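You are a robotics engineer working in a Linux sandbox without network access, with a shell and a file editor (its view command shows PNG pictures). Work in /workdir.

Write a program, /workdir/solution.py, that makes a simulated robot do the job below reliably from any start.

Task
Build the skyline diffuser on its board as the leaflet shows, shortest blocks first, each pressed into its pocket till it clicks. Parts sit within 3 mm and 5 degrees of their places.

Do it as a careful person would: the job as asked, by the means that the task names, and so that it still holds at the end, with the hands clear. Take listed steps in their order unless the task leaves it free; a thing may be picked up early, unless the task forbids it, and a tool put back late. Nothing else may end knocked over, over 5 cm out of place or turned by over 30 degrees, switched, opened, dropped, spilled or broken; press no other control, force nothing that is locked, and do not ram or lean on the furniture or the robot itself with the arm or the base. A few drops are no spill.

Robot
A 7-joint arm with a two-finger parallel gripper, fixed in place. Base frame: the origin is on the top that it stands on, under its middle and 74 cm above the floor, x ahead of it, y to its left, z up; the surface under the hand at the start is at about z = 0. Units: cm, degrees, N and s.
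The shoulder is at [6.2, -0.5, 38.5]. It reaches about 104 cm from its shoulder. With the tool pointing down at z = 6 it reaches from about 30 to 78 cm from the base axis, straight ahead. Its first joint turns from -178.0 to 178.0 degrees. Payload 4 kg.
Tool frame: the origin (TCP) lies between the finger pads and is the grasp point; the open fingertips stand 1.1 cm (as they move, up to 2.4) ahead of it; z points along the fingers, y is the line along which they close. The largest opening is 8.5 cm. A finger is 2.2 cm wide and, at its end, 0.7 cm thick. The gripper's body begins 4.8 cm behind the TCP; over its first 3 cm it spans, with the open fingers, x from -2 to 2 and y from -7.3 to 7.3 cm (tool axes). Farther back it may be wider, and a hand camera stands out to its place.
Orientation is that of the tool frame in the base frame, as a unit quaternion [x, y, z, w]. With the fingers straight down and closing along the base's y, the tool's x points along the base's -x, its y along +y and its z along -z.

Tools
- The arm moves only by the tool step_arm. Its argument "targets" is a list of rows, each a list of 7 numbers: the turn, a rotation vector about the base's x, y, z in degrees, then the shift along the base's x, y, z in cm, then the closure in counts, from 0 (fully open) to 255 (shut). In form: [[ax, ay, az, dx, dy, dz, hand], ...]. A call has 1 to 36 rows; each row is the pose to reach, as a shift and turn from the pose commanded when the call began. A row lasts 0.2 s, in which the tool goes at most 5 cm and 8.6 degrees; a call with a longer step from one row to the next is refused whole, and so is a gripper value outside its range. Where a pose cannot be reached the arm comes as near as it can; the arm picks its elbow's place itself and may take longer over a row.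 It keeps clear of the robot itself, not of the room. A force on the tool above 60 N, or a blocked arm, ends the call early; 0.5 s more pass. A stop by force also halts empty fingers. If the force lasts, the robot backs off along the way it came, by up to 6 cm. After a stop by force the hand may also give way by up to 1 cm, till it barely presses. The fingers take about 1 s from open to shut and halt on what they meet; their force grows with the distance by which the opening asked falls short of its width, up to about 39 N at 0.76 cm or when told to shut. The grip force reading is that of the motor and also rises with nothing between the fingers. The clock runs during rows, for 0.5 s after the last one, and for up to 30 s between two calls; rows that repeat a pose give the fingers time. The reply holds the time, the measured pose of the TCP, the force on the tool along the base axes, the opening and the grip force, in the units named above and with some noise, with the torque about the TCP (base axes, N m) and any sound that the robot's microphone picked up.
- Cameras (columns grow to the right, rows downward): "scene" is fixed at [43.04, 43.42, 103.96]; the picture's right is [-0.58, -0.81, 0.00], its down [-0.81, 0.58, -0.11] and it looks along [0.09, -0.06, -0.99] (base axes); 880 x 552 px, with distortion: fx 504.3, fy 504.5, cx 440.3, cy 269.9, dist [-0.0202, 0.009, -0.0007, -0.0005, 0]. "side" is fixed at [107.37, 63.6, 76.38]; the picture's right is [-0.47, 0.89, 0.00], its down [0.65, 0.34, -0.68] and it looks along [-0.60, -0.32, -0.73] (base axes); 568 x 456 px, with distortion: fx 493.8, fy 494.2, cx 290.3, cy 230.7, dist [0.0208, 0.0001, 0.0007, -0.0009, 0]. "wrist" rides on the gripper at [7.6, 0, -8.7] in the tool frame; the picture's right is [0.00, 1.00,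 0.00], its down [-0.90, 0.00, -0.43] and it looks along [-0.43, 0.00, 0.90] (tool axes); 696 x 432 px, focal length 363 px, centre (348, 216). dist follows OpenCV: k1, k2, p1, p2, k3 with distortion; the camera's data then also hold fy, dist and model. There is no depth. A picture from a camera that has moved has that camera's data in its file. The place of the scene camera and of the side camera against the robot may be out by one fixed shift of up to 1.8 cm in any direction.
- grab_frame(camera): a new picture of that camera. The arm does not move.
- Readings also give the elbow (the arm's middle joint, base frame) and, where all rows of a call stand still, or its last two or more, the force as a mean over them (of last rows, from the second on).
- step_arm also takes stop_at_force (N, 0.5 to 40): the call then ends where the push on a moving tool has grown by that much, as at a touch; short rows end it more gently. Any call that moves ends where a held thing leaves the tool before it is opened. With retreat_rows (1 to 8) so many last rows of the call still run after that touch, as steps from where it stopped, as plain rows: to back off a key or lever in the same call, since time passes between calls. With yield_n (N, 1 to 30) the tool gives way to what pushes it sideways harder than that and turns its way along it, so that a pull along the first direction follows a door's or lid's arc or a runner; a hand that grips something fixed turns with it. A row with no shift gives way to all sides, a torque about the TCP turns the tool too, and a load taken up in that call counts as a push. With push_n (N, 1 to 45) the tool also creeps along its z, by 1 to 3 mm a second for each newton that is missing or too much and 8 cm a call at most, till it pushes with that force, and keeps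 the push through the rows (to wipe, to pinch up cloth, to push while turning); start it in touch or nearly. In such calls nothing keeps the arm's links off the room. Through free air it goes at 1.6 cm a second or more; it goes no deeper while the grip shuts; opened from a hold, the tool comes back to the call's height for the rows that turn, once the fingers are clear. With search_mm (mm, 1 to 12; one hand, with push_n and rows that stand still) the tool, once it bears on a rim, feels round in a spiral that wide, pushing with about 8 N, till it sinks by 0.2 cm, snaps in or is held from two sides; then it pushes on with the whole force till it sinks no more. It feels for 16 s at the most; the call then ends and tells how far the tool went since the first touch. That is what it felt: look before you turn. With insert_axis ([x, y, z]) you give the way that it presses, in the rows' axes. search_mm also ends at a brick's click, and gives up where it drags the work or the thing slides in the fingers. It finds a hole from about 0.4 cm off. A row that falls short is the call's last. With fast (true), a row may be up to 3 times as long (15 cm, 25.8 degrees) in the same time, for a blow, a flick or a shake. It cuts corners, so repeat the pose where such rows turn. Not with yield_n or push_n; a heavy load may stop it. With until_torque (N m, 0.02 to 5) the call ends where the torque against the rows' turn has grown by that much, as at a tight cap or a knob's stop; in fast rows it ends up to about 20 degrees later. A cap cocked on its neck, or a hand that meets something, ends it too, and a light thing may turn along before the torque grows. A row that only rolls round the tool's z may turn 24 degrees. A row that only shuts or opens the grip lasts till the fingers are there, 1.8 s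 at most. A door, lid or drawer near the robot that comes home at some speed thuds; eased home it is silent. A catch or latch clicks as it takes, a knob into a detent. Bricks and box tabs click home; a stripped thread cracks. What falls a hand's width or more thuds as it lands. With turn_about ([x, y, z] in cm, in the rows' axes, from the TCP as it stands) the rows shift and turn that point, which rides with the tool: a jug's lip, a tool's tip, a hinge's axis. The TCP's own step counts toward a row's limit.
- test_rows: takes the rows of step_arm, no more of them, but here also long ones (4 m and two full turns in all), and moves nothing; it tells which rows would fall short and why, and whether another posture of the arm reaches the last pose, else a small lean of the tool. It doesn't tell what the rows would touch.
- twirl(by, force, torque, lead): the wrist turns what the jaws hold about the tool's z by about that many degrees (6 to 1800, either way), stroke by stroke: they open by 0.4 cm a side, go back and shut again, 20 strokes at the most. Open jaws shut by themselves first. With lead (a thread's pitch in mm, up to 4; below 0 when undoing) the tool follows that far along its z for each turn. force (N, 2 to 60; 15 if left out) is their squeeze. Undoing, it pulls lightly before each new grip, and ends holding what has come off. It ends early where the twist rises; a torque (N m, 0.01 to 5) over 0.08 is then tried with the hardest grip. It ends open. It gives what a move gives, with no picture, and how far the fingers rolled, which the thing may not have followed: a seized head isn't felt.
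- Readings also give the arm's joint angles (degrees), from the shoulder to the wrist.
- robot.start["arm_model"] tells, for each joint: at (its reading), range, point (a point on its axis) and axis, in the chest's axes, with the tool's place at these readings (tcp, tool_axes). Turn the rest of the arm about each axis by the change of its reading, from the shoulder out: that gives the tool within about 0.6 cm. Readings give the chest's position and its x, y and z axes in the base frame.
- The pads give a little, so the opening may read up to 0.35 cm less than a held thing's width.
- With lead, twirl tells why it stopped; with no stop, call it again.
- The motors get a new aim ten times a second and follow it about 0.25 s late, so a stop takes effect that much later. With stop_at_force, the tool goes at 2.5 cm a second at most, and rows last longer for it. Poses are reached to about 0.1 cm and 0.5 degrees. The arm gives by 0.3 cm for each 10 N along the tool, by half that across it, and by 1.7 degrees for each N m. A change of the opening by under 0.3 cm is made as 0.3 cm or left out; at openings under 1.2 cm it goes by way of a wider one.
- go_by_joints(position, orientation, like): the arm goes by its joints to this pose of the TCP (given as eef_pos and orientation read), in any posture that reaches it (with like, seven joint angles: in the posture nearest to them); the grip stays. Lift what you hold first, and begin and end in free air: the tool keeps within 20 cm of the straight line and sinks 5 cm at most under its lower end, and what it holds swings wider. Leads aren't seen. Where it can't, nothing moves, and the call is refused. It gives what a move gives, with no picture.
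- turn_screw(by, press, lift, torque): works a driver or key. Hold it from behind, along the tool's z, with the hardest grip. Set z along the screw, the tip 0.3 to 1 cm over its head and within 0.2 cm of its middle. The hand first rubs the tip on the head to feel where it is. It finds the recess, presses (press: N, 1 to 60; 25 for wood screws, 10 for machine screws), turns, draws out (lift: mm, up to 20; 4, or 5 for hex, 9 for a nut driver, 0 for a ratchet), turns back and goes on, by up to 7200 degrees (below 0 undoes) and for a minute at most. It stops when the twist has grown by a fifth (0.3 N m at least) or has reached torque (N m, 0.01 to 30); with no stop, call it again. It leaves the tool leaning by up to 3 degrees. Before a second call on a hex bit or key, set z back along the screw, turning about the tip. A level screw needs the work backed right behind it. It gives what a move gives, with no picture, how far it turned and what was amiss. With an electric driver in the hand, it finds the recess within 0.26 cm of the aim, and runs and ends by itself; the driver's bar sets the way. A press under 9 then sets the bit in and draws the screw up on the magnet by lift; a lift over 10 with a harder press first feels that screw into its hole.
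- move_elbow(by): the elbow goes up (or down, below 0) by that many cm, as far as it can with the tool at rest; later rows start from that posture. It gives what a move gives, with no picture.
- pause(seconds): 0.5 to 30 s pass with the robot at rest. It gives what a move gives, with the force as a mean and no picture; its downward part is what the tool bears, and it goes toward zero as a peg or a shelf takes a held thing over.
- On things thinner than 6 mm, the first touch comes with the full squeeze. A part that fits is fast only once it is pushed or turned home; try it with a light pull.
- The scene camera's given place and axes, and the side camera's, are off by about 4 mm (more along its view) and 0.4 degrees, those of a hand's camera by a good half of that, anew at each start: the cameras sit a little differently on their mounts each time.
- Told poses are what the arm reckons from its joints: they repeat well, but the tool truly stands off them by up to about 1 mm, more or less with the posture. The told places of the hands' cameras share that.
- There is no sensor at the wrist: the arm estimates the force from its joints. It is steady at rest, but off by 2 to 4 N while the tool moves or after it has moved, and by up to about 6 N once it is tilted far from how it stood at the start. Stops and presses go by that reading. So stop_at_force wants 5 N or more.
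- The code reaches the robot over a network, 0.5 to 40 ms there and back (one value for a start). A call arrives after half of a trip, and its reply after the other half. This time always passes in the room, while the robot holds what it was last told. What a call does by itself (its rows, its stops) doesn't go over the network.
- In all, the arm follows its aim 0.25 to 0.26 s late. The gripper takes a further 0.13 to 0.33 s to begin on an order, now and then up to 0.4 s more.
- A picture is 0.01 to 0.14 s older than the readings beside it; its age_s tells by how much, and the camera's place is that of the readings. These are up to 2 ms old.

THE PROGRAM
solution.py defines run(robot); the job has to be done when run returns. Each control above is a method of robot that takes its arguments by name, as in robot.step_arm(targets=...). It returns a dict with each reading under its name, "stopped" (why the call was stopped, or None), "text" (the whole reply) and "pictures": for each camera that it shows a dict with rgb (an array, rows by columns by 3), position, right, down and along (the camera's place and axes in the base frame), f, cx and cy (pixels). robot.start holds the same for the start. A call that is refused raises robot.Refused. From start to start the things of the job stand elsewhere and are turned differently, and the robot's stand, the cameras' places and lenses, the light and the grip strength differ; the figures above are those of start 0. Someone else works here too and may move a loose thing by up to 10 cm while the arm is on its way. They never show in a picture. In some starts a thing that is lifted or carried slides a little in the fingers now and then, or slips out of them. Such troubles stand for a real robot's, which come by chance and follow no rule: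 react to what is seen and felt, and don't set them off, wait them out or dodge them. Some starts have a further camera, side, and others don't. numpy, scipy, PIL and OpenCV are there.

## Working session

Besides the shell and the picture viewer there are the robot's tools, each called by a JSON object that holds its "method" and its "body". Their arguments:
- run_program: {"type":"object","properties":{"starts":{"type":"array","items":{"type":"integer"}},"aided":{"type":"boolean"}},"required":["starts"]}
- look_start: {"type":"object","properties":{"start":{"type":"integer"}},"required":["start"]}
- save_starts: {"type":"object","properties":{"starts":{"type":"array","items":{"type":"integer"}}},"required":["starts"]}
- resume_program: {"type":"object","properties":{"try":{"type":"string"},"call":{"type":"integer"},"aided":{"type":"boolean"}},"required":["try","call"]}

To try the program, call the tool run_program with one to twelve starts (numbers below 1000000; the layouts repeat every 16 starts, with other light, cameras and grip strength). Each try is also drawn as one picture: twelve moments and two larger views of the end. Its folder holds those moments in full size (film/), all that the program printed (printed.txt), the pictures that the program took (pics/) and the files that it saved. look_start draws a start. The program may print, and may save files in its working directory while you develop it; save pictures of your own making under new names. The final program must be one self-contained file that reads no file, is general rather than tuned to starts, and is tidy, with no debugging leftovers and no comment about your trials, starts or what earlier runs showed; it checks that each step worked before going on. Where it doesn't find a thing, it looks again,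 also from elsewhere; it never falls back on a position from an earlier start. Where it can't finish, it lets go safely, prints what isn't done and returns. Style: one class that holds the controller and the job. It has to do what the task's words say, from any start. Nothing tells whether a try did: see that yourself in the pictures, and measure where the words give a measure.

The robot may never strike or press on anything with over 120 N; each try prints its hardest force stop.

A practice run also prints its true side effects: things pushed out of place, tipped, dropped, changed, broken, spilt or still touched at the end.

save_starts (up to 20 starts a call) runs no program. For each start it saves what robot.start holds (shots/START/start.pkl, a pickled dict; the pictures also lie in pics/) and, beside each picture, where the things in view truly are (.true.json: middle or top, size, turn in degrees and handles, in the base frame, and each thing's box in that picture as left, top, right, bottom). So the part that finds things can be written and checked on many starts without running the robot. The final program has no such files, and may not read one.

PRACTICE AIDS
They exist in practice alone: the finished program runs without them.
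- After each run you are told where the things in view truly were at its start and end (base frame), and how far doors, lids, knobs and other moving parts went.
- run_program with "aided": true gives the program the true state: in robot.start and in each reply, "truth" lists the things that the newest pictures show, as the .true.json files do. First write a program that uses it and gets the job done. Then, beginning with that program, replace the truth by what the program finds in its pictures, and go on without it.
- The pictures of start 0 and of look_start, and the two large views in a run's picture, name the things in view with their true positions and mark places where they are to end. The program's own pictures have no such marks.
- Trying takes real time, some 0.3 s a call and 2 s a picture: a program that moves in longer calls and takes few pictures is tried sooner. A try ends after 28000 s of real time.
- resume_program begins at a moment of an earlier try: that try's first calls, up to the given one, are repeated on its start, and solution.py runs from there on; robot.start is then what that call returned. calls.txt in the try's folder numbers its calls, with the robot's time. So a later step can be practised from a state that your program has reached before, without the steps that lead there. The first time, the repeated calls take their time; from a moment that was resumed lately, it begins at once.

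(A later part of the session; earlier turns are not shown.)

```bash
cd /workdir && ls && wc -l src/* && cat mk.sh && cat src/1_head.py src/2_robot.py
```

```text
a.txt
b.py
b.txt
base.txt
calls.py
dev.py
dump.py
e.py
ed.py
f1.pkl
f2.pkl
ins.pkl
m2.py
main.py
mk.sh
mock.py
mont.py
pics
replay.py
runs
sheets.pkl
short.sh
shots
snap
solution.py
src
src_v1
src_v2
src_v3
start0
summ.sh
synth.py
t.py
t1.py
t10.py
t11.py
t12.py
t13.py
t14.py
t15.py
t16.py
t17.py
t18.py
t19.py
t2.py
t20.py
t21.py
t22.py
t23.py
t24.py
t25.py
t26.py
t27.py
t28.py
t29.py
t3.py
t30.py
t31.py
t4.py
t5.py
t6.py
t7.py
t8.py
t9.py
tail.txt
v
  178 src/1_head.py
  317 src/2_robot.py
  418 src/3_see.py
  140 src/4_survey.py
  166 src/5_plan.py
  309 src/6_job.py
 1528 total
#!/bin/bash
cd /workdir; cat src/*.py > main.py
if [ "$1" = final ]; then cp main.py solution.py; else cat main.py tail.txt > solution.py; fi
python -c "import solution" && wc -l solution.py
"""Builds the skyline diffuser: every block goes into the pocket that the leaflet's map gives it.

The wrist camera is calibrated on the board. Board, leaflet and blocks are found by their colours
and then fitted by their edges. Grips and ways are planned against a box model of hand and table.
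Units are cm, degrees and N; a pose is a 4x4 matrix, and a box is a pair (pose, half sizes).
"""
import itertools
from types import SimpleNamespace as Record

import cv2
import numpy as np
from numpy.linalg import inv, norm
from scipy.optimize import linear_sum_assignment
from scipy.spatial import ConvexHull
from scipy.spatial.transform import Rotation

# The kit. A block's frame lies under the middle of its foot; the board's has y away from the label.
HEIGHT = {"yellow": 3.5, "teal": 6.0, "red": 8.5, "black": 11.0}
COUNT = {"yellow": 4, "teal": 3, "red": 4, "black": 4}
HALF, FOOT_HALF, FOOT = 1.9, 1.62, 1.1
BOARD_X, BOARD_Y, BOARD_TOP = 9.4, 10.2, 4.4
POCKET_HALF, POCKET_LIP, POCKET_FLOOR = 1.69, 4.2, 3.3
POCKETS = {(row, col): (4.0 * col - 6.0, 6.8 - 4.0 * row)
           for row in range(4) for col in range(4) if (row, col) != (1, 2)}
EASED = 0.007  # a block's eased edges make it look farther off than it is, by this share
LABEL_X, LABEL_Y = (-7.0, 7.0), (-9.6, -8.0)
SHEET_HALF, SHEET_LENGTH, SHEET_LEAN = 21.1, 30.7, 60.0
MAP_MIDDLE, MAP_SCALE = (12.75, 6.6), 0.515

# The robot.
DOWN = np.diag([-1.0, 1.0, -1.0, 1.0])
PLATE = (-10.0, 11.9), (-13.5, 22.0), (0.0, 10.3)
JOINT_LOW = np.array([-170.0, 2.0, -170.0, 14.0, -160.0, -110.0, -160.0])
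JOINT_HIGH = np.array([170.0, 115.0, 170.0, 141.0, 160.0, 110.0, 160.0])
FULL_GAP, WIDE_GAP, NARROW_GAP, GRIP_GAP = 8.5, 5.4, 4.6, 2 * HALF
GUARD_FORCE = 9.0
GIVE_OUT, GIVE_UP = 0.015, 0.056  # cm by which the arm gives for each N from below
AGILITY = 0.05  # the least singular value of the Jacobian that the arm should keep
RIM = 8.0  # a load keeps this far inside the known part of the table where it can
PATIENCE = 36
REGRIP = 3.0  # what a further grip costs; a lean of 40 degrees costs 1
DEAD_END = 40.0  # what it costs to put a block down where no way on is known
ALONG_PADS = np.array([1, 0, 1, 0, 1, 0])  # the shifts and turns of a block that shutting the fingers leaves alone

# How far a fitted pose may be expected to change: three shifts and three turns.
ON_TABLE = np.array([1.0, 1.0, 0.03, 0.05, 0.05, 10.0])
IN_HAND = np.array([0.6, 0.08, 0.6, 0.02, 6.0, 0.02])
ACROSS_PADS = np.array([0.6, 0.08, 0.6, 0.02, 0.02, 0.02])
ANY_WAY = np.array([1.0, 1.0, 1.0, 10.0, 10.0, 10.0])
ON_MOUNT = np.array([0.3, 0.3, 0.6, 0.4, 0.4, 0.4])


def turn(axis, degrees):
    angle = np.radians(np.asarray(degrees, float))
    i, j = {"x": (1, 2), "y": (2, 0), "z": (0, 1)}[axis]
    pose = np.tile(np.eye(4), angle.shape + (1, 1))
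    pose[..., i, i] = pose[..., j, j] = np.cos(angle)
    pose[..., j, i], pose[..., i, j] = np.sin(angle), -np.sin(angle)
    return pose


QUARTERS = turn("z", np.arange(0, 360, 90))


def shift(x, y, z):
    offset = np.stack(np.broadcast_arrays(x, y, z), -1)
    pose = np.tile(np.eye(4), offset.shape[:-1] + (1, 1))
    pose[..., :3, 3] = offset
    return pose


def twist(change):
    """The pose for three shifts and a rotation vector."""
    pose = shift(change[..., 0], change[..., 1], change[..., 2])
    pose[..., :3, :3] = Rotation.from_rotvec(change[..., 3:], degrees=True).as_matrix()
    return pose


def difference(start, end):
    """Shift and rotation vector from one pose to another, in the base's axes."""
    rotation = Rotation.from_matrix(end[:3, :3] @ start[:3, :3].T)
    return end[:3, 3] - start[:3, 3], rotation.as_rotvec(degrees=True)


def carry(pose, points):
    return np.asarray(points, float) @ np.swapaxes(pose[..., :3, :3], -1, -2) + pose[..., None, :3, 3]


def grid(*axes):
    return np.array(list(itertools.product(*axes)), float)


def ramp(value, width):
    return np.clip(0.5 + value / width, 0, 1)


def box(frame, xs, ys, zs):
    ends = np.array([xs, ys, zs], float)
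    return frame @ shift(*ends.mean(1)), np.abs(ends[:, 1] - ends[:, 0]) / 2


def grown(boxes, margin):
    return [(pose, half + margin) for pose, half in boxes]


def corners(solid):
    return carry(solid[0], grid(*[(-1, 1)] * 3) * solid[1])


def distance_to(points, boxes):
    """Distances from points (..., 3) to boxes, as (..., box)."""
    poses, halves = map(np.array, zip(*boxes))
    axes = poses[:, :3, :3].transpose(1, 0, 2).reshape(3, -1)
    origins = np.einsum("ki,kij->kj", poses[:, :3, 3], poses[:, :3, :3])
    local = (points @ axes).reshape(points.shape[:-1] + (len(poses), 3)) - origins
    return norm(np.maximum(np.abs(local) - halves, 0), axis=-1)


def clearance(frames, parts, obstacles, enough=1.0):
    """For each frame, the least gap between its boxes and the obstacles (by separating axes)."""
    part_poses, part_halves = map(np.array, zip(*parts))
    poses, halves = map(np.array, zip(*obstacles))
    least = np.full(len(frames), float(enough))
    for first in range(0, len(frames), 500):
        placed = frames[first:first + 500, None] @ part_poses
        apart = distance_to(placed[..., :3, 3], obstacles) - norm(part_halves, axis=1)[:, None]
        n, m, k = np.nonzero(apart < enough)
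        relative = inv(poses)[k] @ placed[n, m]
        own = relative[:, :3, :3].transpose(0, 2, 1)
        other = np.broadcast_to(np.eye(3), own.shape)
        axes = np.concatenate([other, own, np.cross(other[:, :, None], own[:, None]).reshape(-1, 9, 3)], 1)
        length = norm(axes, axis=2)
        gaps = (np.abs(axes @ relative[:, :3, 3:]) - np.abs(axes) @ halves[k][:, :, None]
                - np.abs(axes @ relative[:, :3, :3]) @ part_halves[m][:, :, None])[..., 0]
        gaps = np.where(length > 1e-3, gaps / np.maximum(length, 1e-3), -np.inf)
        np.minimum.at(least, first + n, gaps.max(1))
    return least


def hidden(eye, points, boxes):
    """Which points the boxes hide from the eye."""
    poses, halves = map(np.array, zip(*boxes))
    start = carry(inv(poses), [eye])
    ray = carry(inv(poses), points) - start
    ray[np.abs(ray) < 1e-9] = 1e-9
    low, high = (-halves[:, None] - start) / ray, (halves[:, None] - start) / ray
    enter, leave = np.minimum(low, high).max(2), np.maximum(low, high).min(2)
    return ((enter < leave) & (enter < 1) & (leave > 0)).any(0)


def sample(image, pixels):
    """Image values at pixels (rows, columns, 2); zero outside."""
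    pixels = np.clip(pixels, -9999, 9999).astype(np.float32)
    return np.concatenate([cv2.remap(image, pixels[i:i + 30000], None, cv2.INTER_LINEAR)
                           for i in range(0, len(pixels), 30000)])


def edges_of(solid, paint, spacing=0.35):
    """Points along a box's edges, with each edge's direction and its faces' normals, scaled by their widths."""
    pose, half = solid
    axes, found = pose[:3, :3].T, []
    flat = half[2] == 0
    for i, j, k in ((0, 1, 2), (1, 0, 2)) + (() if flat else ((2, 0, 1),)):
        steps = np.linspace(0.35 - half[i], half[i] - 0.35, max(2, int(2 * half[i] / spacing)))
        for a, b in itertools.product((-1, 1), (1,) if flat else (-1, 1)):
            points = pose[:3, 3] + steps[:, None] * axes[i] + a * half[j] * axes[j] + b * half[k] * axes[k]
            found.append(Record(points=points, along=axes[i], middle=pose[:3, 3], paint=paint,
                                faces=np.array([-2 * half[j] * axes[k] if flat else 2 * a * half[k] * axes[j],
                                                2 * b * half[j] * axes[k]])))
    return found


def patch(paint, points, weight, normal=(0, 0, 1)):
    """Surface points that speak for a pose (against it, with a weight below 0) where they show a paint."""
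    return Record(paint=paint, points=points, weights=np.full(len(points), weight / len(points)),
                  normals=np.tile(np.array(normal, float), (len(points), 1)))


class DiffuserBuilder:
    """The robot's controller and the job. A step that goes wrong raises RuntimeError and is planned anew."""

    def __init__(self, robot):
        self.robot = robot
        self.troubles = (RuntimeError, ValueError, robot.Refused)
        self.reading = robot.start
        self.closure = 0
        self.clicked = False
        self.random = np.random.default_rng(0)
        arm = robot.start["arm_model"]
        points = np.array(arm["point"] + [arm["tcp"]]) + robot.start["chest position"]
        self.shoulder = np.array([*points[0, :2], points[1, 2]])
        self.links = norm(points[[3, 5, 7]] - points[[1, 3, 5]], axis=1)
        self.lens = inv(self.tool) @ self.camera_pose(robot.start["pictures"]["wrist"])
        self.mount = np.eye(4)
        self.wood = None
        self.board = self.sheet = self.held = self.grip = None
        self.blocks = []
        self.colours = {}
        self.table_points = [(0.0, 0.0)]
        self.attempted, self.failed_poses = None, []
        self.doubtful, self.jammed, self.shaken = [], [], set()

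    # ---------------------------------------------------------------- the arm and the hand

    @property
    def tool(self):
        pose = shift(*self.reading["eef_pos"])
        pose[:3, :3] = Rotation.from_quat(self.reading["orientation"]).as_matrix()
        return pose

    @property
    def joints(self):
        return np.array(self.reading["joint angles"])

    def bearing(self, point):
        return np.degrees(np.arctan2(point[..., 1] - self.shoulder[1], point[..., 0] - self.shoulder[0]))

    def chain(self, joints):
        """For each posture, the frames of the seven joints; the last lies at the TCP."""
        frames = [shift(*self.shoulder) @ turn("z", joints[:, 0])]
        for i, link in enumerate(self.links):
            frames.append(frames[-1] @ turn("y", joints[:, 2 * i + 1]))
            frames.append(frames[-1] @ shift(0, 0, link) @ turn("z", -joints[:, 2 * i + 2]))
        return np.stack(frames, 1)

    def forward(self, joints):
        return self.chain(joints)[:, -1] @ turn("z", 180)

    def jacobian(self, joints):
        """How the tool shifts, in metres, and turns for a radian about each joint's axis."""
        frames = self.chain(joints)
        axes = np.where(np.arange(7)[:, None] % 2, frames[..., :3, 1], frames[..., :3, 2])
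        levers = (frames[:, -1:, :3, 3] - frames[..., :3, 3]) / 100
        return np.concatenate([np.cross(axes, levers), axes], 2).transpose(0, 2, 1)

    def agility(self, joints):
        return np.linalg.svd(self.jacobian(joints), compute_uv=False)[:, -1]

    def inverse(self, poses, near=None):
        """Joint angles with the elbow up, and whether they lie well within the arm's limits."""
        upper, fore, hand = self.links
        wrist = poses[:, :3, 3] - hand * poses[:, :3, 2]
        out, up = norm((wrist - self.shoulder)[:, :2], axis=1), wrist[:, 2] - self.shoulder[2]
        bend = np.arccos(np.clip((out ** 2 + up ** 2 - upper ** 2 - fore ** 2) / (2 * upper * fore), -1, 1))
        lean = np.degrees(np.arctan2(out, up) - np.arctan2(fore * np.sin(bend), upper + fore * np.cos(bend)))
        swing, bend = self.bearing(wrist), np.degrees(bend)
        rest = turn("y", -lean - bend) @ turn("z", -swing) @ poses @ turn("z", 180)
        pitch = np.degrees(np.arccos(np.clip(rest[:, 2, 2], -1, 1)))
        roll = np.where(pitch < 3, 0, np.degrees(np.arctan2(rest[:, 1, 2], rest[:, 0, 2])))
        spin = np.degrees(np.arctan2(rest[:, 1, 0] - rest[:, 0, 1], rest[:, 0, 0] + rest[:, 1, 1])) - roll
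        both = np.array([[swing, lean, 0 * lean, bend, flip - roll, sign * pitch, flip - spin]
                         for flip, sign in ((0, 1), (180, -1))]).transpose(0, 2, 1)
        both = (both + 180) % 360 - 180
        fits = ((both >= JOINT_LOW) & (both <= JOINT_HIGH)).all(2)
        if near is None:
            pick = np.argmin(np.abs(both[..., 4]) + 0.5 * np.abs(both[..., 6]) + 1000 * ~fits, axis=0)
        else:
            pick = np.argmin(np.abs(both - near).sum(2), axis=0)
        every = np.arange(len(poses))
        return both[pick, every], fits[pick, every]

    @staticmethod
    def fingertip(gap):
        """How far the fingertips stand ahead of the TCP; they swing forward as they close."""
        return np.sqrt(5.75 ** 2 - (gap / 2 - 0.57) ** 2) - 3.3

    def finger_boxes(self, gap):
        half, tip = gap / 2, self.fingertip(gap)
        parts = [(1.1, half, half + 0.75, tip - 3.75, tip),
                 (1.0, half, half + 1.45, tip - 3.75, tip - 0.6),
                 (1.4, half, half + 2.4, tip - 5.0, tip - 3.6),
                 (1.4, half, half + 3.5, tip - 7.0, tip - 4.2),
                 (2.0, half, half + 1.4, -8.5, tip - 5.2),
                 (1.4, 3.0, max(7.1, half + 3.3), -9.8, tip - 7.0)]
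        boxes = [box(np.eye(4), (-x, x), (side * y0, side * y1), (z0, z1))
                 for x, y0, y1, z0, z1 in parts for side in (-1, 1)]
        return boxes + [box(np.eye(4), (-2.0, 2.0), (-4.3, 4.3), (-10.5, -4.8))]

    def hand_boxes(self, gap):
        """Fingers, then the gripper's body, the box at its back, both cameras and the wrist."""
        parts = [((-3.8, 3.8), 3.8, (-27.0, -10.3)), ((-5.6, -3.2), 1.9, (-12.5, -8.4)),
                 ((3.8, 10.3), 1.6, (-13.0, -8.2)), ((3.8, 8.2), 4.9, (-17.4, -14.0)),
                 ((-5.5, 5.5), 5.5, (-36.5, -26.0))]
        return self.finger_boxes(gap) + grown([box(np.eye(4), xs, (-y, y), zs) for xs, y, zs in parts], 0.3)

    def take_reading(self, reply):
        self.reading = reply
        heard = str(reply.get("heard", ""))
        self.clicked |= "snap" in heard
        if "pop" in heard:
            self.shaken = set(POCKETS)
        if self.held:
            self.held.pose = self.tool @ inv(self.grip)
            if reply["finger_gap"] < GRIP_GAP - 0.6 or "left the" in (reply["stopped"] or ""):
                colour, self.held = self.held.colour, None
                self.blocks = [block for block in self.blocks if block.state != "held"]
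                raise RuntimeError(f"the {colour} block slipped out of the fingers")

    def step(self, rows, **options):
        targets = [[*map(float, row), self.closure] for row in rows]
        self.take_reading(self.robot.step_arm(targets=targets, **options))

    def move(self, goal, guard=None):
        """Moves the tool in a straight line. Returns False if it met something on the way."""
        offset, rotation = difference(self.tool, goal)
        count = int(np.clip(np.ceil(max(norm(offset) / (0.5 if guard else 2.5), norm(rotation) / 5)), 1, 35))
        rows = [np.r_[rotation, offset] * min(1, i / count) for i in range(1, count + 2)]
        self.step(rows, **({"stop_at_force": guard} if guard else {}))
        offset, rotation = difference(self.tool, goal)
        return not self.reading["stopped"] and norm(offset) < 0.5 and norm(rotation) < 2

    def reach(self, goal, guard=GUARD_FORCE):
        if not self.move(goal, guard):
            raise RuntimeError(f"the hand stopped short of its goal: {self.reading['stopped']}")

    def settle(self, goal):
        """Takes out what a move has left of the way to the goal."""
        for _ in range(2):
            offset, rotation = difference(self.tool, goal)
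            if norm(offset) > 0.05 or norm(rotation) > 0.2:
                self.move(goal)

    def rise(self, by):
        """Goes straight up, as far as the arm reaches."""
        steps = shift(0, 0, np.linspace(0, by, 9)) @ self.tool
        bends = self.inverse(steps)[0][:, 3]
        self.move(steps[max(1, np.argmin(np.r_[bends[1:] > 8, False]))])

    def press(self, force):
        """Presses straight down with about that force, by aiming past the touch by what the arm gives, and lets off."""
        start = self.tool[:3, 3]
        stroke = -force * turn("z", self.bearing(start))[:3, :3] @ (GIVE_OUT, 0, GIVE_UP)
        self.step([np.r_[0, 0, 0, stroke * min(1, i / 7)] for i in range(1, 11)])
        if not self.reading["stopped"]:
            back = self.tool[:3, 3] - start - stroke
            self.step([np.r_[0, 0, 0, back * min(1, i / 3)] for i in range(1, 5)])

    def set_gap(self, gap):
        self.closure = 255 if gap == 0 else int(np.clip(round((8.52 - gap) / 0.0334), 0, 255))
        self.step(np.zeros((3, 6)))

    def follow(self, postures):
        """Goes from posture to posture by the joints or, where the arm declines that, in short straight moves."""
        for posture, pose in zip(postures, self.forward(postures)):
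            try:
                orientation = Rotation.from_matrix(pose[:3, :3]).as_quat()
                self.take_reading(self.robot.go_by_joints(position=pose[:3, 3].tolist(),
                                                          orientation=orientation.tolist(), like=posture.tolist()))
            except self.robot.Refused:
                for between in self.forward(np.linspace(self.joints, posture, 4))[1:]:
                    self.reach(between, guard=None)
            if self.reading["stopped"]:
                raise RuntimeError(f"the arm was stopped on its way: {self.reading['stopped']}")

    def ways(self, start, end, count):
        """Lists of so many postures from start to end. Few keep the TCP on a line and lead the wrist round its
        singularity; many make a random detour."""
        ends = self.forward(np.array([start, end]))[:, :3, 3]
        half = start[5] / (start[5] - end[5]) if start[5] * end[5] < 0 else 0.5
        middle = start + half * (end - start)
        detours = grid([0], [0], [0], [0], np.array([0, -0.5, -1]) * middle[4], [0, 25, -25], [0])
        if count > 5:
            detours = self.random.normal(size=(60, 7)) * np.outer(np.linspace(0.3, 1, 60), (40, 25, 0, 30, 60, 50, 0))
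        for detour in detours if count > 2 else detours[:1]:
            knots = np.c_[[start, middle + detour, end], [ends[0], ends[0] + half * (ends[1] - ends[0]), ends[1]]]
            knots = np.array([np.interp(np.linspace(0, 2, count), range(3), column) for column in knots.T]).T
            postures, line = knots[:, :7], knots[:, 7:]
            for _ in range(6 if 2 < count <= 5 else 0):
                miss = (line - self.forward(postures)[:, :3, 3]) / 100
                steps = np.linalg.pinv(self.jacobian(postures)[:, :3, [0, 1, 3]], 0.1) @ miss[..., None]
                postures[:, [0, 1, 3]] += np.clip(np.degrees(steps[..., 0]), -12, 12)
            if (postures[1:] > JOINT_LOW - 4).all() and (postures[1:] < JOINT_HIGH + 4).all():
                yield postures

    def is_free(self, postures, parts, obstacles, leeway):
        """Whether the arm can pass through these postures with the tool near straight lines and its parts clear,
        and with a load that goes toward the table's rim by no more than the leeway."""
        path = np.linspace(postures[:-1], postures[1:], 25, axis=1).reshape(-1, 7)
        poses, agility = self.forward(path), self.agility(path)
        points = poses[:, :3, 3].reshape(-1, 25, 3)
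        stray = points - np.linspace(points[:, 0], points[:, -1], 25, axis=1)
        if (norm(stray, axis=2).max() > 8 or stray[..., 2].min() < -3.5
                or agility.min() < min(AGILITY, agility[0], agility[-1]) - 0.002):
            return False
        if self.held:
            inland = self.inland(poses[:, :3, 3])
            if inland.min() < min(RIM, inland[0], inland[-1]) - leeway:
                return False
        room = clearance(poses, parts, self.room_boxes())
        return room.min() > min(room[0], room[-1]) - 0.2 and clearance(poses, parts, obstacles).min() > 0.9

    def plan_way(self, goal, posture):
        """How far to lift the tool and the goal so as to pass over all that may stand on the table, and the way."""
        parts = self.moving_boxes()
        obstacles = self.kit_boxes() + [box(np.eye(4), (-200, 200), (-200, 200), (0, max(HEIGHT.values())))]
        ends = np.array([self.tool, goal])
        lowest = np.array([min(corners((end @ pose, half))[:, 2].min() for pose, half in parts) for end in ends])
        for count, highest, leeway in ((2, 18, 2), (3, 19, 2), (5, 28, 2), (7, 42, 2), (7, 42, 8), (7, 42, 40)):
            for level in np.arange(12.5, highest, 1.5 if count == 2 else 3):
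                lifts = np.maximum(level - lowest, 0)
                lifted = shift(0, 0, lifts) @ ends
                joints, fits = self.inverse(lifted, np.array([self.joints, posture]))
                start = joints[0] if lifts[0] > 0.3 else self.joints
                if fits[1] and start[3] > 8 and clearance(lifted, parts, obstacles).min() > 0.9:
                    for postures in self.ways(start, joints[1], count):
                        if self.is_free(postures, parts, obstacles, leeway):
                            return lifts, postures[1:]
        raise RuntimeError("there is no free way for the arm")

    def lift(self, by):
        """Lifts the hand. Near the table's rim, a load goes up on a slant toward the board if there is room."""
        inward = (self.board.pose - self.tool)[:2, 3]
        for slant in (0.8, 0.4) if self.held and self.inland(self.tool[:3, 3]) < RIM else ():
            way = np.r_[inward * min(slant * by / norm(inward), 0.5), by]
            path = shift(*np.linspace(0, way, 13)[1:].T) @ self.tool
            joints, fits = self.inverse(path, self.joints)
            if (fits.all() and self.agility(joints).min() > AGILITY
                    and clearance(path, self.moving_boxes(), self.obstacles()).min() > 0.9):
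                return self.reach(path[-1], guard=None)
        self.reach(shift(0, 0, by) @ self.tool, guard=None)

    def travel(self, goal):
        """Goes up, across and to the goal or straight above it."""
        posture = self.inverse(goal[None])[0][0]
        for _ in range(3):
            lifts, postures = self.plan_way(goal, posture)
            if lifts[0] <= 0.3:
                break
            self.lift(lifts[0])
        self.follow(postures)
        self.move(shift(0, 0, lifts[1]) @ goal)

    # ---------------------------------------------------------------- the model of the table

    def seat(self, cell):
        return self.board.pose @ shift(*POCKETS[cell], POCKET_FLOOR)

    def in_state(self, *states):
        return [block for block in self.blocks if block.state in states]

    def neighbours(self, cell):
        return [block for block in self.in_state("set", "seated") if np.abs(np.subtract(block.cell, cell)).max() == 1]

    def set_board(self, pose):
        self.board.pose = pose
        for block in self.in_state("set", "seated"):
            block.pose = self.seat(block.cell)

    @staticmethod
    def block_boxes(colour, pose):
        """The painted body and the bare foot."""
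        return [box(pose, (-HALF, HALF), (-HALF, HALF), (FOOT, HEIGHT[colour])),
                box(pose, (-FOOT_HALF, FOOT_HALF), (-FOOT_HALF, FOOT_HALF), (0, FOOT))]

    def board_box(self, top=BOARD_TOP):
        return box(self.board.pose, (-BOARD_X, BOARD_X), (-BOARD_Y, BOARD_Y), (0, top))

    def sheet_box(self):
        return box(self.sheet.pose @ turn("x", SHEET_LEAN), (-SHEET_HALF, SHEET_HALF), (0, SHEET_LENGTH), (-6, 0))

    def wall_boxes(self):
        """All that lies behind the leaflet, where a wall may run at a slight angle to it."""
        depth = SHEET_LENGTH * np.cos(np.radians(SHEET_LEAN)) + 3
        return [box(self.sheet.pose @ turn("z", angle), (-90, 90), (depth, depth + 60), (0, 150)) for angle in (-6, 6)]

    def room_boxes(self):
        """The robot's stand, the leaflet and the wall."""
        stand = [box(np.eye(4), *PLATE), box(shift(*self.shoulder[:2], 0), (-7, 7), (-7, 7), (0, 48))]
        return stand + grown([self.sheet_box()], 0.8) + self.wall_boxes() if self.sheet else stand

    def inland(self, points):
        """How far points lie inside the part of the table on which things have been seen to stand."""
        sides = ConvexHull(np.r_[self.table_points, corners(self.sheet_box())[:, :2]]).equations
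        return -(points[..., :2] @ sides[:, :2].T + sides[:, 2]).max(-1)

    def boxes_of(self, states, without, margin):
        return [part for block in self.in_state(*states) if not any(block is other for other in without)
                for part in grown(self.block_boxes(block.colour, block.pose), margin)]

    def loose_boxes(self, *without):
        return self.boxes_of(["loose"], without, 0.25)

    def load_boxes(self, tool):
        """The held block, if there is one, with the tool at that pose."""
        return self.block_boxes(self.held.colour, tool @ inv(self.grip)) if self.held else []

    def moving_boxes(self):
        return self.hand_boxes(self.reading["finger_gap"]) + self.load_boxes(np.eye(4))

    def kit_boxes(self, *without):
        table = [box(np.eye(4), (-200, 200), (-200, 200), (-20, 0.2))] + grown([self.board_box()], 0.15)
        return table + self.loose_boxes(*without) + self.boxes_of(["set", "seated"], without, 0.12)

    def obstacles(self, *without):
        return self.room_boxes() + self.kit_boxes(*without)
```

```bash
cd /workdir && cat src/6_job.py
```

```text
    # ---------------------------------------------------------------- taking a block

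    def shows(self, block, view):
        """False if a block's paint is missing from where it ought to show in the picture."""
        faces = [face for face in self.block_patches(block.colour, block.pose)
                 if face.weights[0] > 0 and (self.eye(view)[:3, 3] - face.points[0]) @ face.normals[0] > 3]
        points = np.concatenate([face.points for face in faces] + [np.zeros((0, 3))])
        points = points[self.in_sight(view, points, self.solids(block))]
        if len(points) < 20:
            return True
        pixels = self.project(view, carry(inv(self.eye(view)), points))
        return sample(self.paints(view)[block.colour], pixels[None]).mean() > 0.55

    def check_loose(self, block, views):
        """Refits the block to be taken, and makes sure that neither it nor a neighbour has been moved."""
        fit = self.fit_block(block, views, block.slack)
        near = [other for other in self.in_state("loose") if norm(other.pose[:2, 3] - block.pose[:2, 3]) < 20]
        if fit.support < 0.6 or fit.seen < 20 or not all(self.shows(other, views[-1]) for other in near):
            self.doubtful = views[-1:]
            raise RuntimeError(f"the {block.colour} block or a neighbour is not where it was")
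        block.pose = fit.pose

    def clear_of(self, block, tool):
        """The tool's pose drawn up along its pads till the fingertips are above the block."""
        up = np.array([0, 0, 1]) - tool[2, 1] * tool[:3, 1]
        top = max(corners(part)[:, 2].max() for part in self.block_boxes(block.colour, block.pose))
        tips = min(corners((tool @ pose, half))[:, 2].min() for pose, half in self.finger_boxes(WIDE_GAP))
        return shift(*up / up[2] * (top + 1.5 - tips)) @ tool

    def take(self, block, grip):
        self.attempted = block.pose @ grip
        gap = self.opening_for(block.pose @ grip, block)
        self.set_gap(gap)
        self.travel(block.pose @ grip)
        views = [self.look()]
        self.check_loose(block, views)
        self.reach(self.clear_of(block, block.pose @ grip))
        self.check_loose(block, views + [self.look()])
        self.settle(self.clear_of(block, block.pose @ grip))
        self.reach(block.pose @ grip)
        self.settle(block.pose @ grip)
        self.set_gap(0)
        if abs(self.reading["finger_gap"] - GRIP_GAP) > 0.35:
            self.set_gap(max(gap, self.reading["finger_gap"] + 0.6))
            raise RuntimeError(f"the fingers did not get hold of the {block.colour} block")
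        miss = np.r_[difference(np.eye(4), inv(block.pose @ grip) @ self.tool)]
        self.held, self.grip, block.state = block, grip @ twist(miss * ALONG_PADS), "held"
        self.rise(3)

    def drag(self, block):
        """Draws a block along under the shut fingertips."""
        self.attempted, way = self.choose_drag(block)
        self.set_gap(0)
        self.travel(self.attempted)
        self.reach(shift(0, 0, 1.5) @ self.attempted)
        self.move(shift(0, 0, -0.6) @ self.attempted, guard=7)
        self.move(shift(0, 0, -8 * GIVE_UP) @ self.tool)
        self.move(shift(*way[:2], -8 * GIVE_UP) @ self.tool, guard=20)
        self.rise(6)

    # ---------------------------------------------------------------- placing a block

    def check_held(self, view):
        """Measures how the block sits in the fingers, as it may have slid or turned about the pads."""
        block, pads = self.held, self.tool @ shift(0, 0, 1)
        expected = block.pose

        def refit(pose, slack, reaches=(0.8, 0.4, 0.2)):
            block.pose = pose
            return self.fit_block(block, [view], slack, reaches, pads)

        steady = refit(expected, ACROSS_PADS)
        fits = [refit(steady.pose, IN_HAND, (0.3, 0.2, 0.15)), refit(expected, IN_HAND)]
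        if max(fit.support for fit in fits) < 0.8:
            changes = grid(np.arange(-2, 2.1, 0.5), [0], np.arange(-2, 4.1, 0.5), [0], np.arange(-45, 46, 5), [0])
            poses = pads @ twist(changes) @ inv(pads) @ expected
            scores = self.evidence([view], [{block.colour: self.votes(view, block.colour)}],
                                   self.block_patches(block.colour), poses)[0]
            fits += [refit(pose, IN_HAND) for pose in poses[np.argsort(-scores)[:60:4]]]
        fit = max(fits, key=lambda trial: trial.contrast)
        turned = norm(difference(steady.pose, fit.pose)[1])
        if steady.contrast > 0.95 * fit.contrast or (turned < 2 and steady.support > fit.support - 0.1):
            fit = steady
        if fit.support > 0.5:
            sight = carry(fit.pose, [(0, 0, HEIGHT[block.colour] / 2)])[0] - self.eye(view)[:3, 3]
            self.grip = inv(shift(*-EASED * sight) @ fit.pose) @ self.tool
        block.pose = self.tool @ inv(self.grip)

    def check_board(self, view):
        fit = self.fit_board([view])
        if fit.support < 0.55:
            raise RuntimeError("the board is not where it was")
        self.set_board(fit.pose)

    def choose_place(self, may_seat=True):
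        """Where the held block goes next: its pose and its pocket, or None for a place on the table."""
        block, best = self.held, (np.inf, None, None)
        if may_seat and block.colour == self.colour_in_turn():
            costs = self.rate_seats(block, self.grip[None])[..., 0]
            cell, quarter = np.unravel_index(np.argmin(costs), costs.shape)
            best = costs.min(), QUARTERS[quarter], self.free_cells(block.colour)[cell]
        if best[0] > REGRIP + 2:
            poses, costs = self.rate_put_downs(block, self.grip[None])
            if np.min(costs, initial=np.inf) < best[0]:
                spot, quarter, _ = np.unravel_index(np.argmin(costs), costs.shape)
                best = costs.min(), poses[spot] @ QUARTERS[quarter], None
        if not np.isfinite(best[0]):
            raise RuntimeError(f"there is no place to put the {block.colour} block down")
        return best[1:]

    def place(self):
        pose, cell = self.choose_place()
        goal = (self.seat(cell) @ pose if cell else pose) @ self.grip
        self.attempted = goal
        self.travel(goal)
        view = self.look()
        self.check_held(view)
        if cell:
            self.check_board(view)
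        if not np.isfinite(self.rate(((self.seat(cell) @ pose if cell else pose) @ self.grip)[None], self.held)[0]):
            self.failed_poses.append(goal)
            if sum(np.allclose(goal, failed, atol=1) for failed in self.failed_poses) < 3:
                return
        if cell:
            self.insert(cell, pose)
        else:
            self.put_down(pose, view)

    def let_go(self, state):
        block, self.held = self.held, None
        block.state = state
        self.set_gap(self.opening_for(self.tool, block))
        self.move(self.clear_of(block, self.tool))

    def put_down(self, pose, view):
        if not all(self.shows(other, view) for other in self.in_state("loose")):
            self.survey()
        self.reach(shift(0, 0, 1.5) @ pose @ self.grip)
        self.move(shift(0, 0, -0.4) @ pose @ self.grip, guard=6)
        block = self.held
        if block.pose[2, 3] > pose[2, 3] + 0.7:
            raise RuntimeError(f"the {block.colour} block met something above the table")
        self.let_go("loose")
        block.pose, block.slack, block.moves = pose, ON_TABLE, block.moves + 1

    def insert(self, cell, quarter):
        """Lines the held block up over its pocket, lowers it between its neighbours and presses till it clicks."""
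        block = self.held
        above = shift(0, 0, max([HEIGHT[other.colour] for other in self.neighbours(cell)], default=FOOT) + 0.8)
        self.reach(above @ self.seat(cell) @ quarter @ self.grip)
        view = self.look()
        self.check_held(view)
        self.check_board(view)
        self.settle(above @ self.seat(cell) @ quarter @ self.grip)
        self.clicked = False
        self.feel_in(cell)
        self.let_go("set")
        block.cell, block.pose, block.was_home = cell, self.seat(cell), False
        upright = turn("z", np.degrees(np.arctan2(-self.tool[0, 1], self.tool[1, 1]))) @ DOWN
        touch = self.touching(self.top_of(block), upright)
        if self.tool[2, 2] < -0.9 and self.rate(touch[None], block, gap=0)[0] < 5:
            self.press_home(block, touch)

    def feel_in(self, cell):
        """Lowers the held block till its foot is past the pocket's lip. Where it catches, it is lifted a little
        and tried beside that spot, first away from a neighbour whose top is at the height of its shoulder."""
        aims = 0.13 * grid(range(-2, 3), range(-2, 3), [0])
        costs = norm(aims, axis=1) + 0.3 * np.abs(aims @ (inv(self.board.pose) @ self.tool)[:3, 1])
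        away = np.zeros(3)
        for _ in range(7):
            pick = np.argmin(costs - 0.7 * aims @ away)
            costs[pick] = np.inf
            self.move(shift(*(self.seat(cell) @ shift(*aims[pick]) - self.held.pose)[:2, 3], 0) @ self.tool)
            height = self.sink()
            if 0.4 < height < FOOT + 0.3:
                self.press(16)
                height = self.sink()
            if height < POCKET_LIP - POCKET_FLOOR:
                return
            self.shaken |= {other.cell for other in self.neighbours(cell)}
            offs = [np.r_[np.subtract(POCKETS[cell], POCKETS[other.cell]), 0] for other in self.neighbours(cell)
                    if abs(HEIGHT[other.colour] - FOOT - height) < 0.5]
            away = sum((off * (4 / norm(off)) ** 4 / 4 for off in offs), np.zeros(3))
            self.rise(0.6)
        raise RuntimeError(f"the {self.held.colour} block did not go into its pocket")

    def sink(self):
        """Lowers the held block till it bears on something. Returns its height over the pockets' floors."""
        self.move(shift(0, 0, POCKET_FLOOR - 0.2 - self.held.pose[2, 3]) @ self.tool, guard=7)
        return self.held.pose[2, 3] - POCKET_FLOOR

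    def press_home(self, block, touch):
        """Presses the block under the hand into its pocket with the shut fingertips, till it clicks."""
        self.set_gap(0)
        for force in (34,) if block.was_home else (30, 30, 36, 42):
            standing_out = self.feel_top(touch)
            if not -0.3 < standing_out < FOOT - 0.1:
                break
            self.press(force if standing_out < 0.4 else 0.6 * force)
            standing_out = self.tool[2, 3] - touch[2, 3]
            if self.clicked:
                standing_out = self.feel_top(touch) if standing_out > 0.3 else standing_out
                break
        self.rise(2)
        if not -0.3 < standing_out < (0.3 if self.clicked else 0.2):
            block.state = "loose"
            self.jammed.append(block.cell)
            raise RuntimeError(f"the {block.colour} block does not sit in its pocket")
        block.state, block.was_home = "seated", True

    def feel_top(self, touch):
        """Sets the fingertips down on a block. Returns how much higher they rest than at that pose."""
        self.reach(shift(0, 0, 1.6) @ touch)
        self.move(shift(0, 0, -0.4) @ touch, guard=7)
        return self.tool[2, 3] - touch[2, 3]

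    def go_and_press(self, block):
        """Goes to a block that stands in its pocket but has not clicked, and presses it."""
        touches, costs = self.rate_touches(block)
        if not np.isfinite(costs.min()):
            raise RuntimeError(f"the hand can't get at the {block.colour} block in its pocket")
        self.attempted = touches[np.argmin(costs)]
        self.set_gap(FULL_GAP)
        self.travel(self.attempted)
        view = self.look()
        self.check_board(view)
        if not self.shows(block, view):
            block.state = "loose"
            raise RuntimeError(f"the {block.colour} block does not stand in its pocket")
        self.clicked = False
        self.press_home(block, self.touching(self.top_of(block), self.attempted))

    # ---------------------------------------------------------------- the job

    def colour_in_turn(self):
        """The shortest kind that still has a free pocket."""
        return next((colour for colour in HEIGHT if self.free_cells(colour)), None)

    def advance(self):
        """Takes the next step of the job."""
        if self.held:
            return self.place()
        for block in self.in_state("seated"):
            if block.cell in self.shaken and self.rate_touches(block)[1].min() < 5:
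                block.state = "set"
        self.shaken = set()
        if self.in_state("set"):
            return self.go_and_press(min(self.in_state("set"), key=lambda block: HEIGHT[block.colour]))
        if self.colour_in_turn():
            self.fetch()

    def fetch(self):
        """Takes a block of the kind in turn, or clears the way to one."""
        blocks = [block for block in self.in_state("loose") if block.colour == self.colour_in_turn()]
        if not blocks:
            raise RuntimeError(f"no {self.colour_in_turn()} block is to be seen")
        choice = self.choose_pick(blocks)
        choice = choice or self.choose_pick([other for block in blocks for other in self.blocks_in_way(block)])
        if choice:
            return self.take(*choice)
        self.drag(blocks[self.random.integers(len(blocks))])
        self.survey()

    def recover(self):
        """Backs off from a step that went wrong and looks at everything again."""
        if self.attempted is not None:
            self.failed_poses.append(self.attempted)
        self.attempted = None
        self.rise(6)
        self.survey()

    def work(self):
        """Takes step after step till all blocks are home, or till so many steps in a row have brought none home."""
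        unsure, steps, most = False, 0, 0
        while (self.shaken or len(self.in_state("seated")) < len(POCKETS)) and steps < PATIENCE:
            try:
                if unsure:
                    self.recover()
                unsure = False
                self.advance()
            except self.troubles as reason:
                print(f"Looking again: {reason}.")
                unsure, steps = True, steps + 2
            seated = len(self.in_state("seated"))
            steps, most = (0, seated) if seated > most else (steps + 1, most)

    def withdraw(self):
        """Lays down what the hand still holds and lifts the hand clear."""
        if self.held:
            pose = self.choose_place(may_seat=False)[0]
            self.travel(pose @ self.grip)
            self.put_down(pose, self.look())
        self.rise(15)

    def build(self):
        for stage in (self.prepare, self.work, self.withdraw):
            try:
                stage()
            except self.troubles as reason:
                print(f"Stopped: {reason}.")
                break
        home = [block.cell for block in self.in_state("seated")]
        left = [f"row {row + 1}, column {col + 1}" for row, col in POCKETS if (row, col) not in home]
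        print(f"Not done: no block has clicked home in {'; '.join(left)}." if left else "The diffuser is built.")


def run(robot):
    DiffuserBuilder(robot).build()
```

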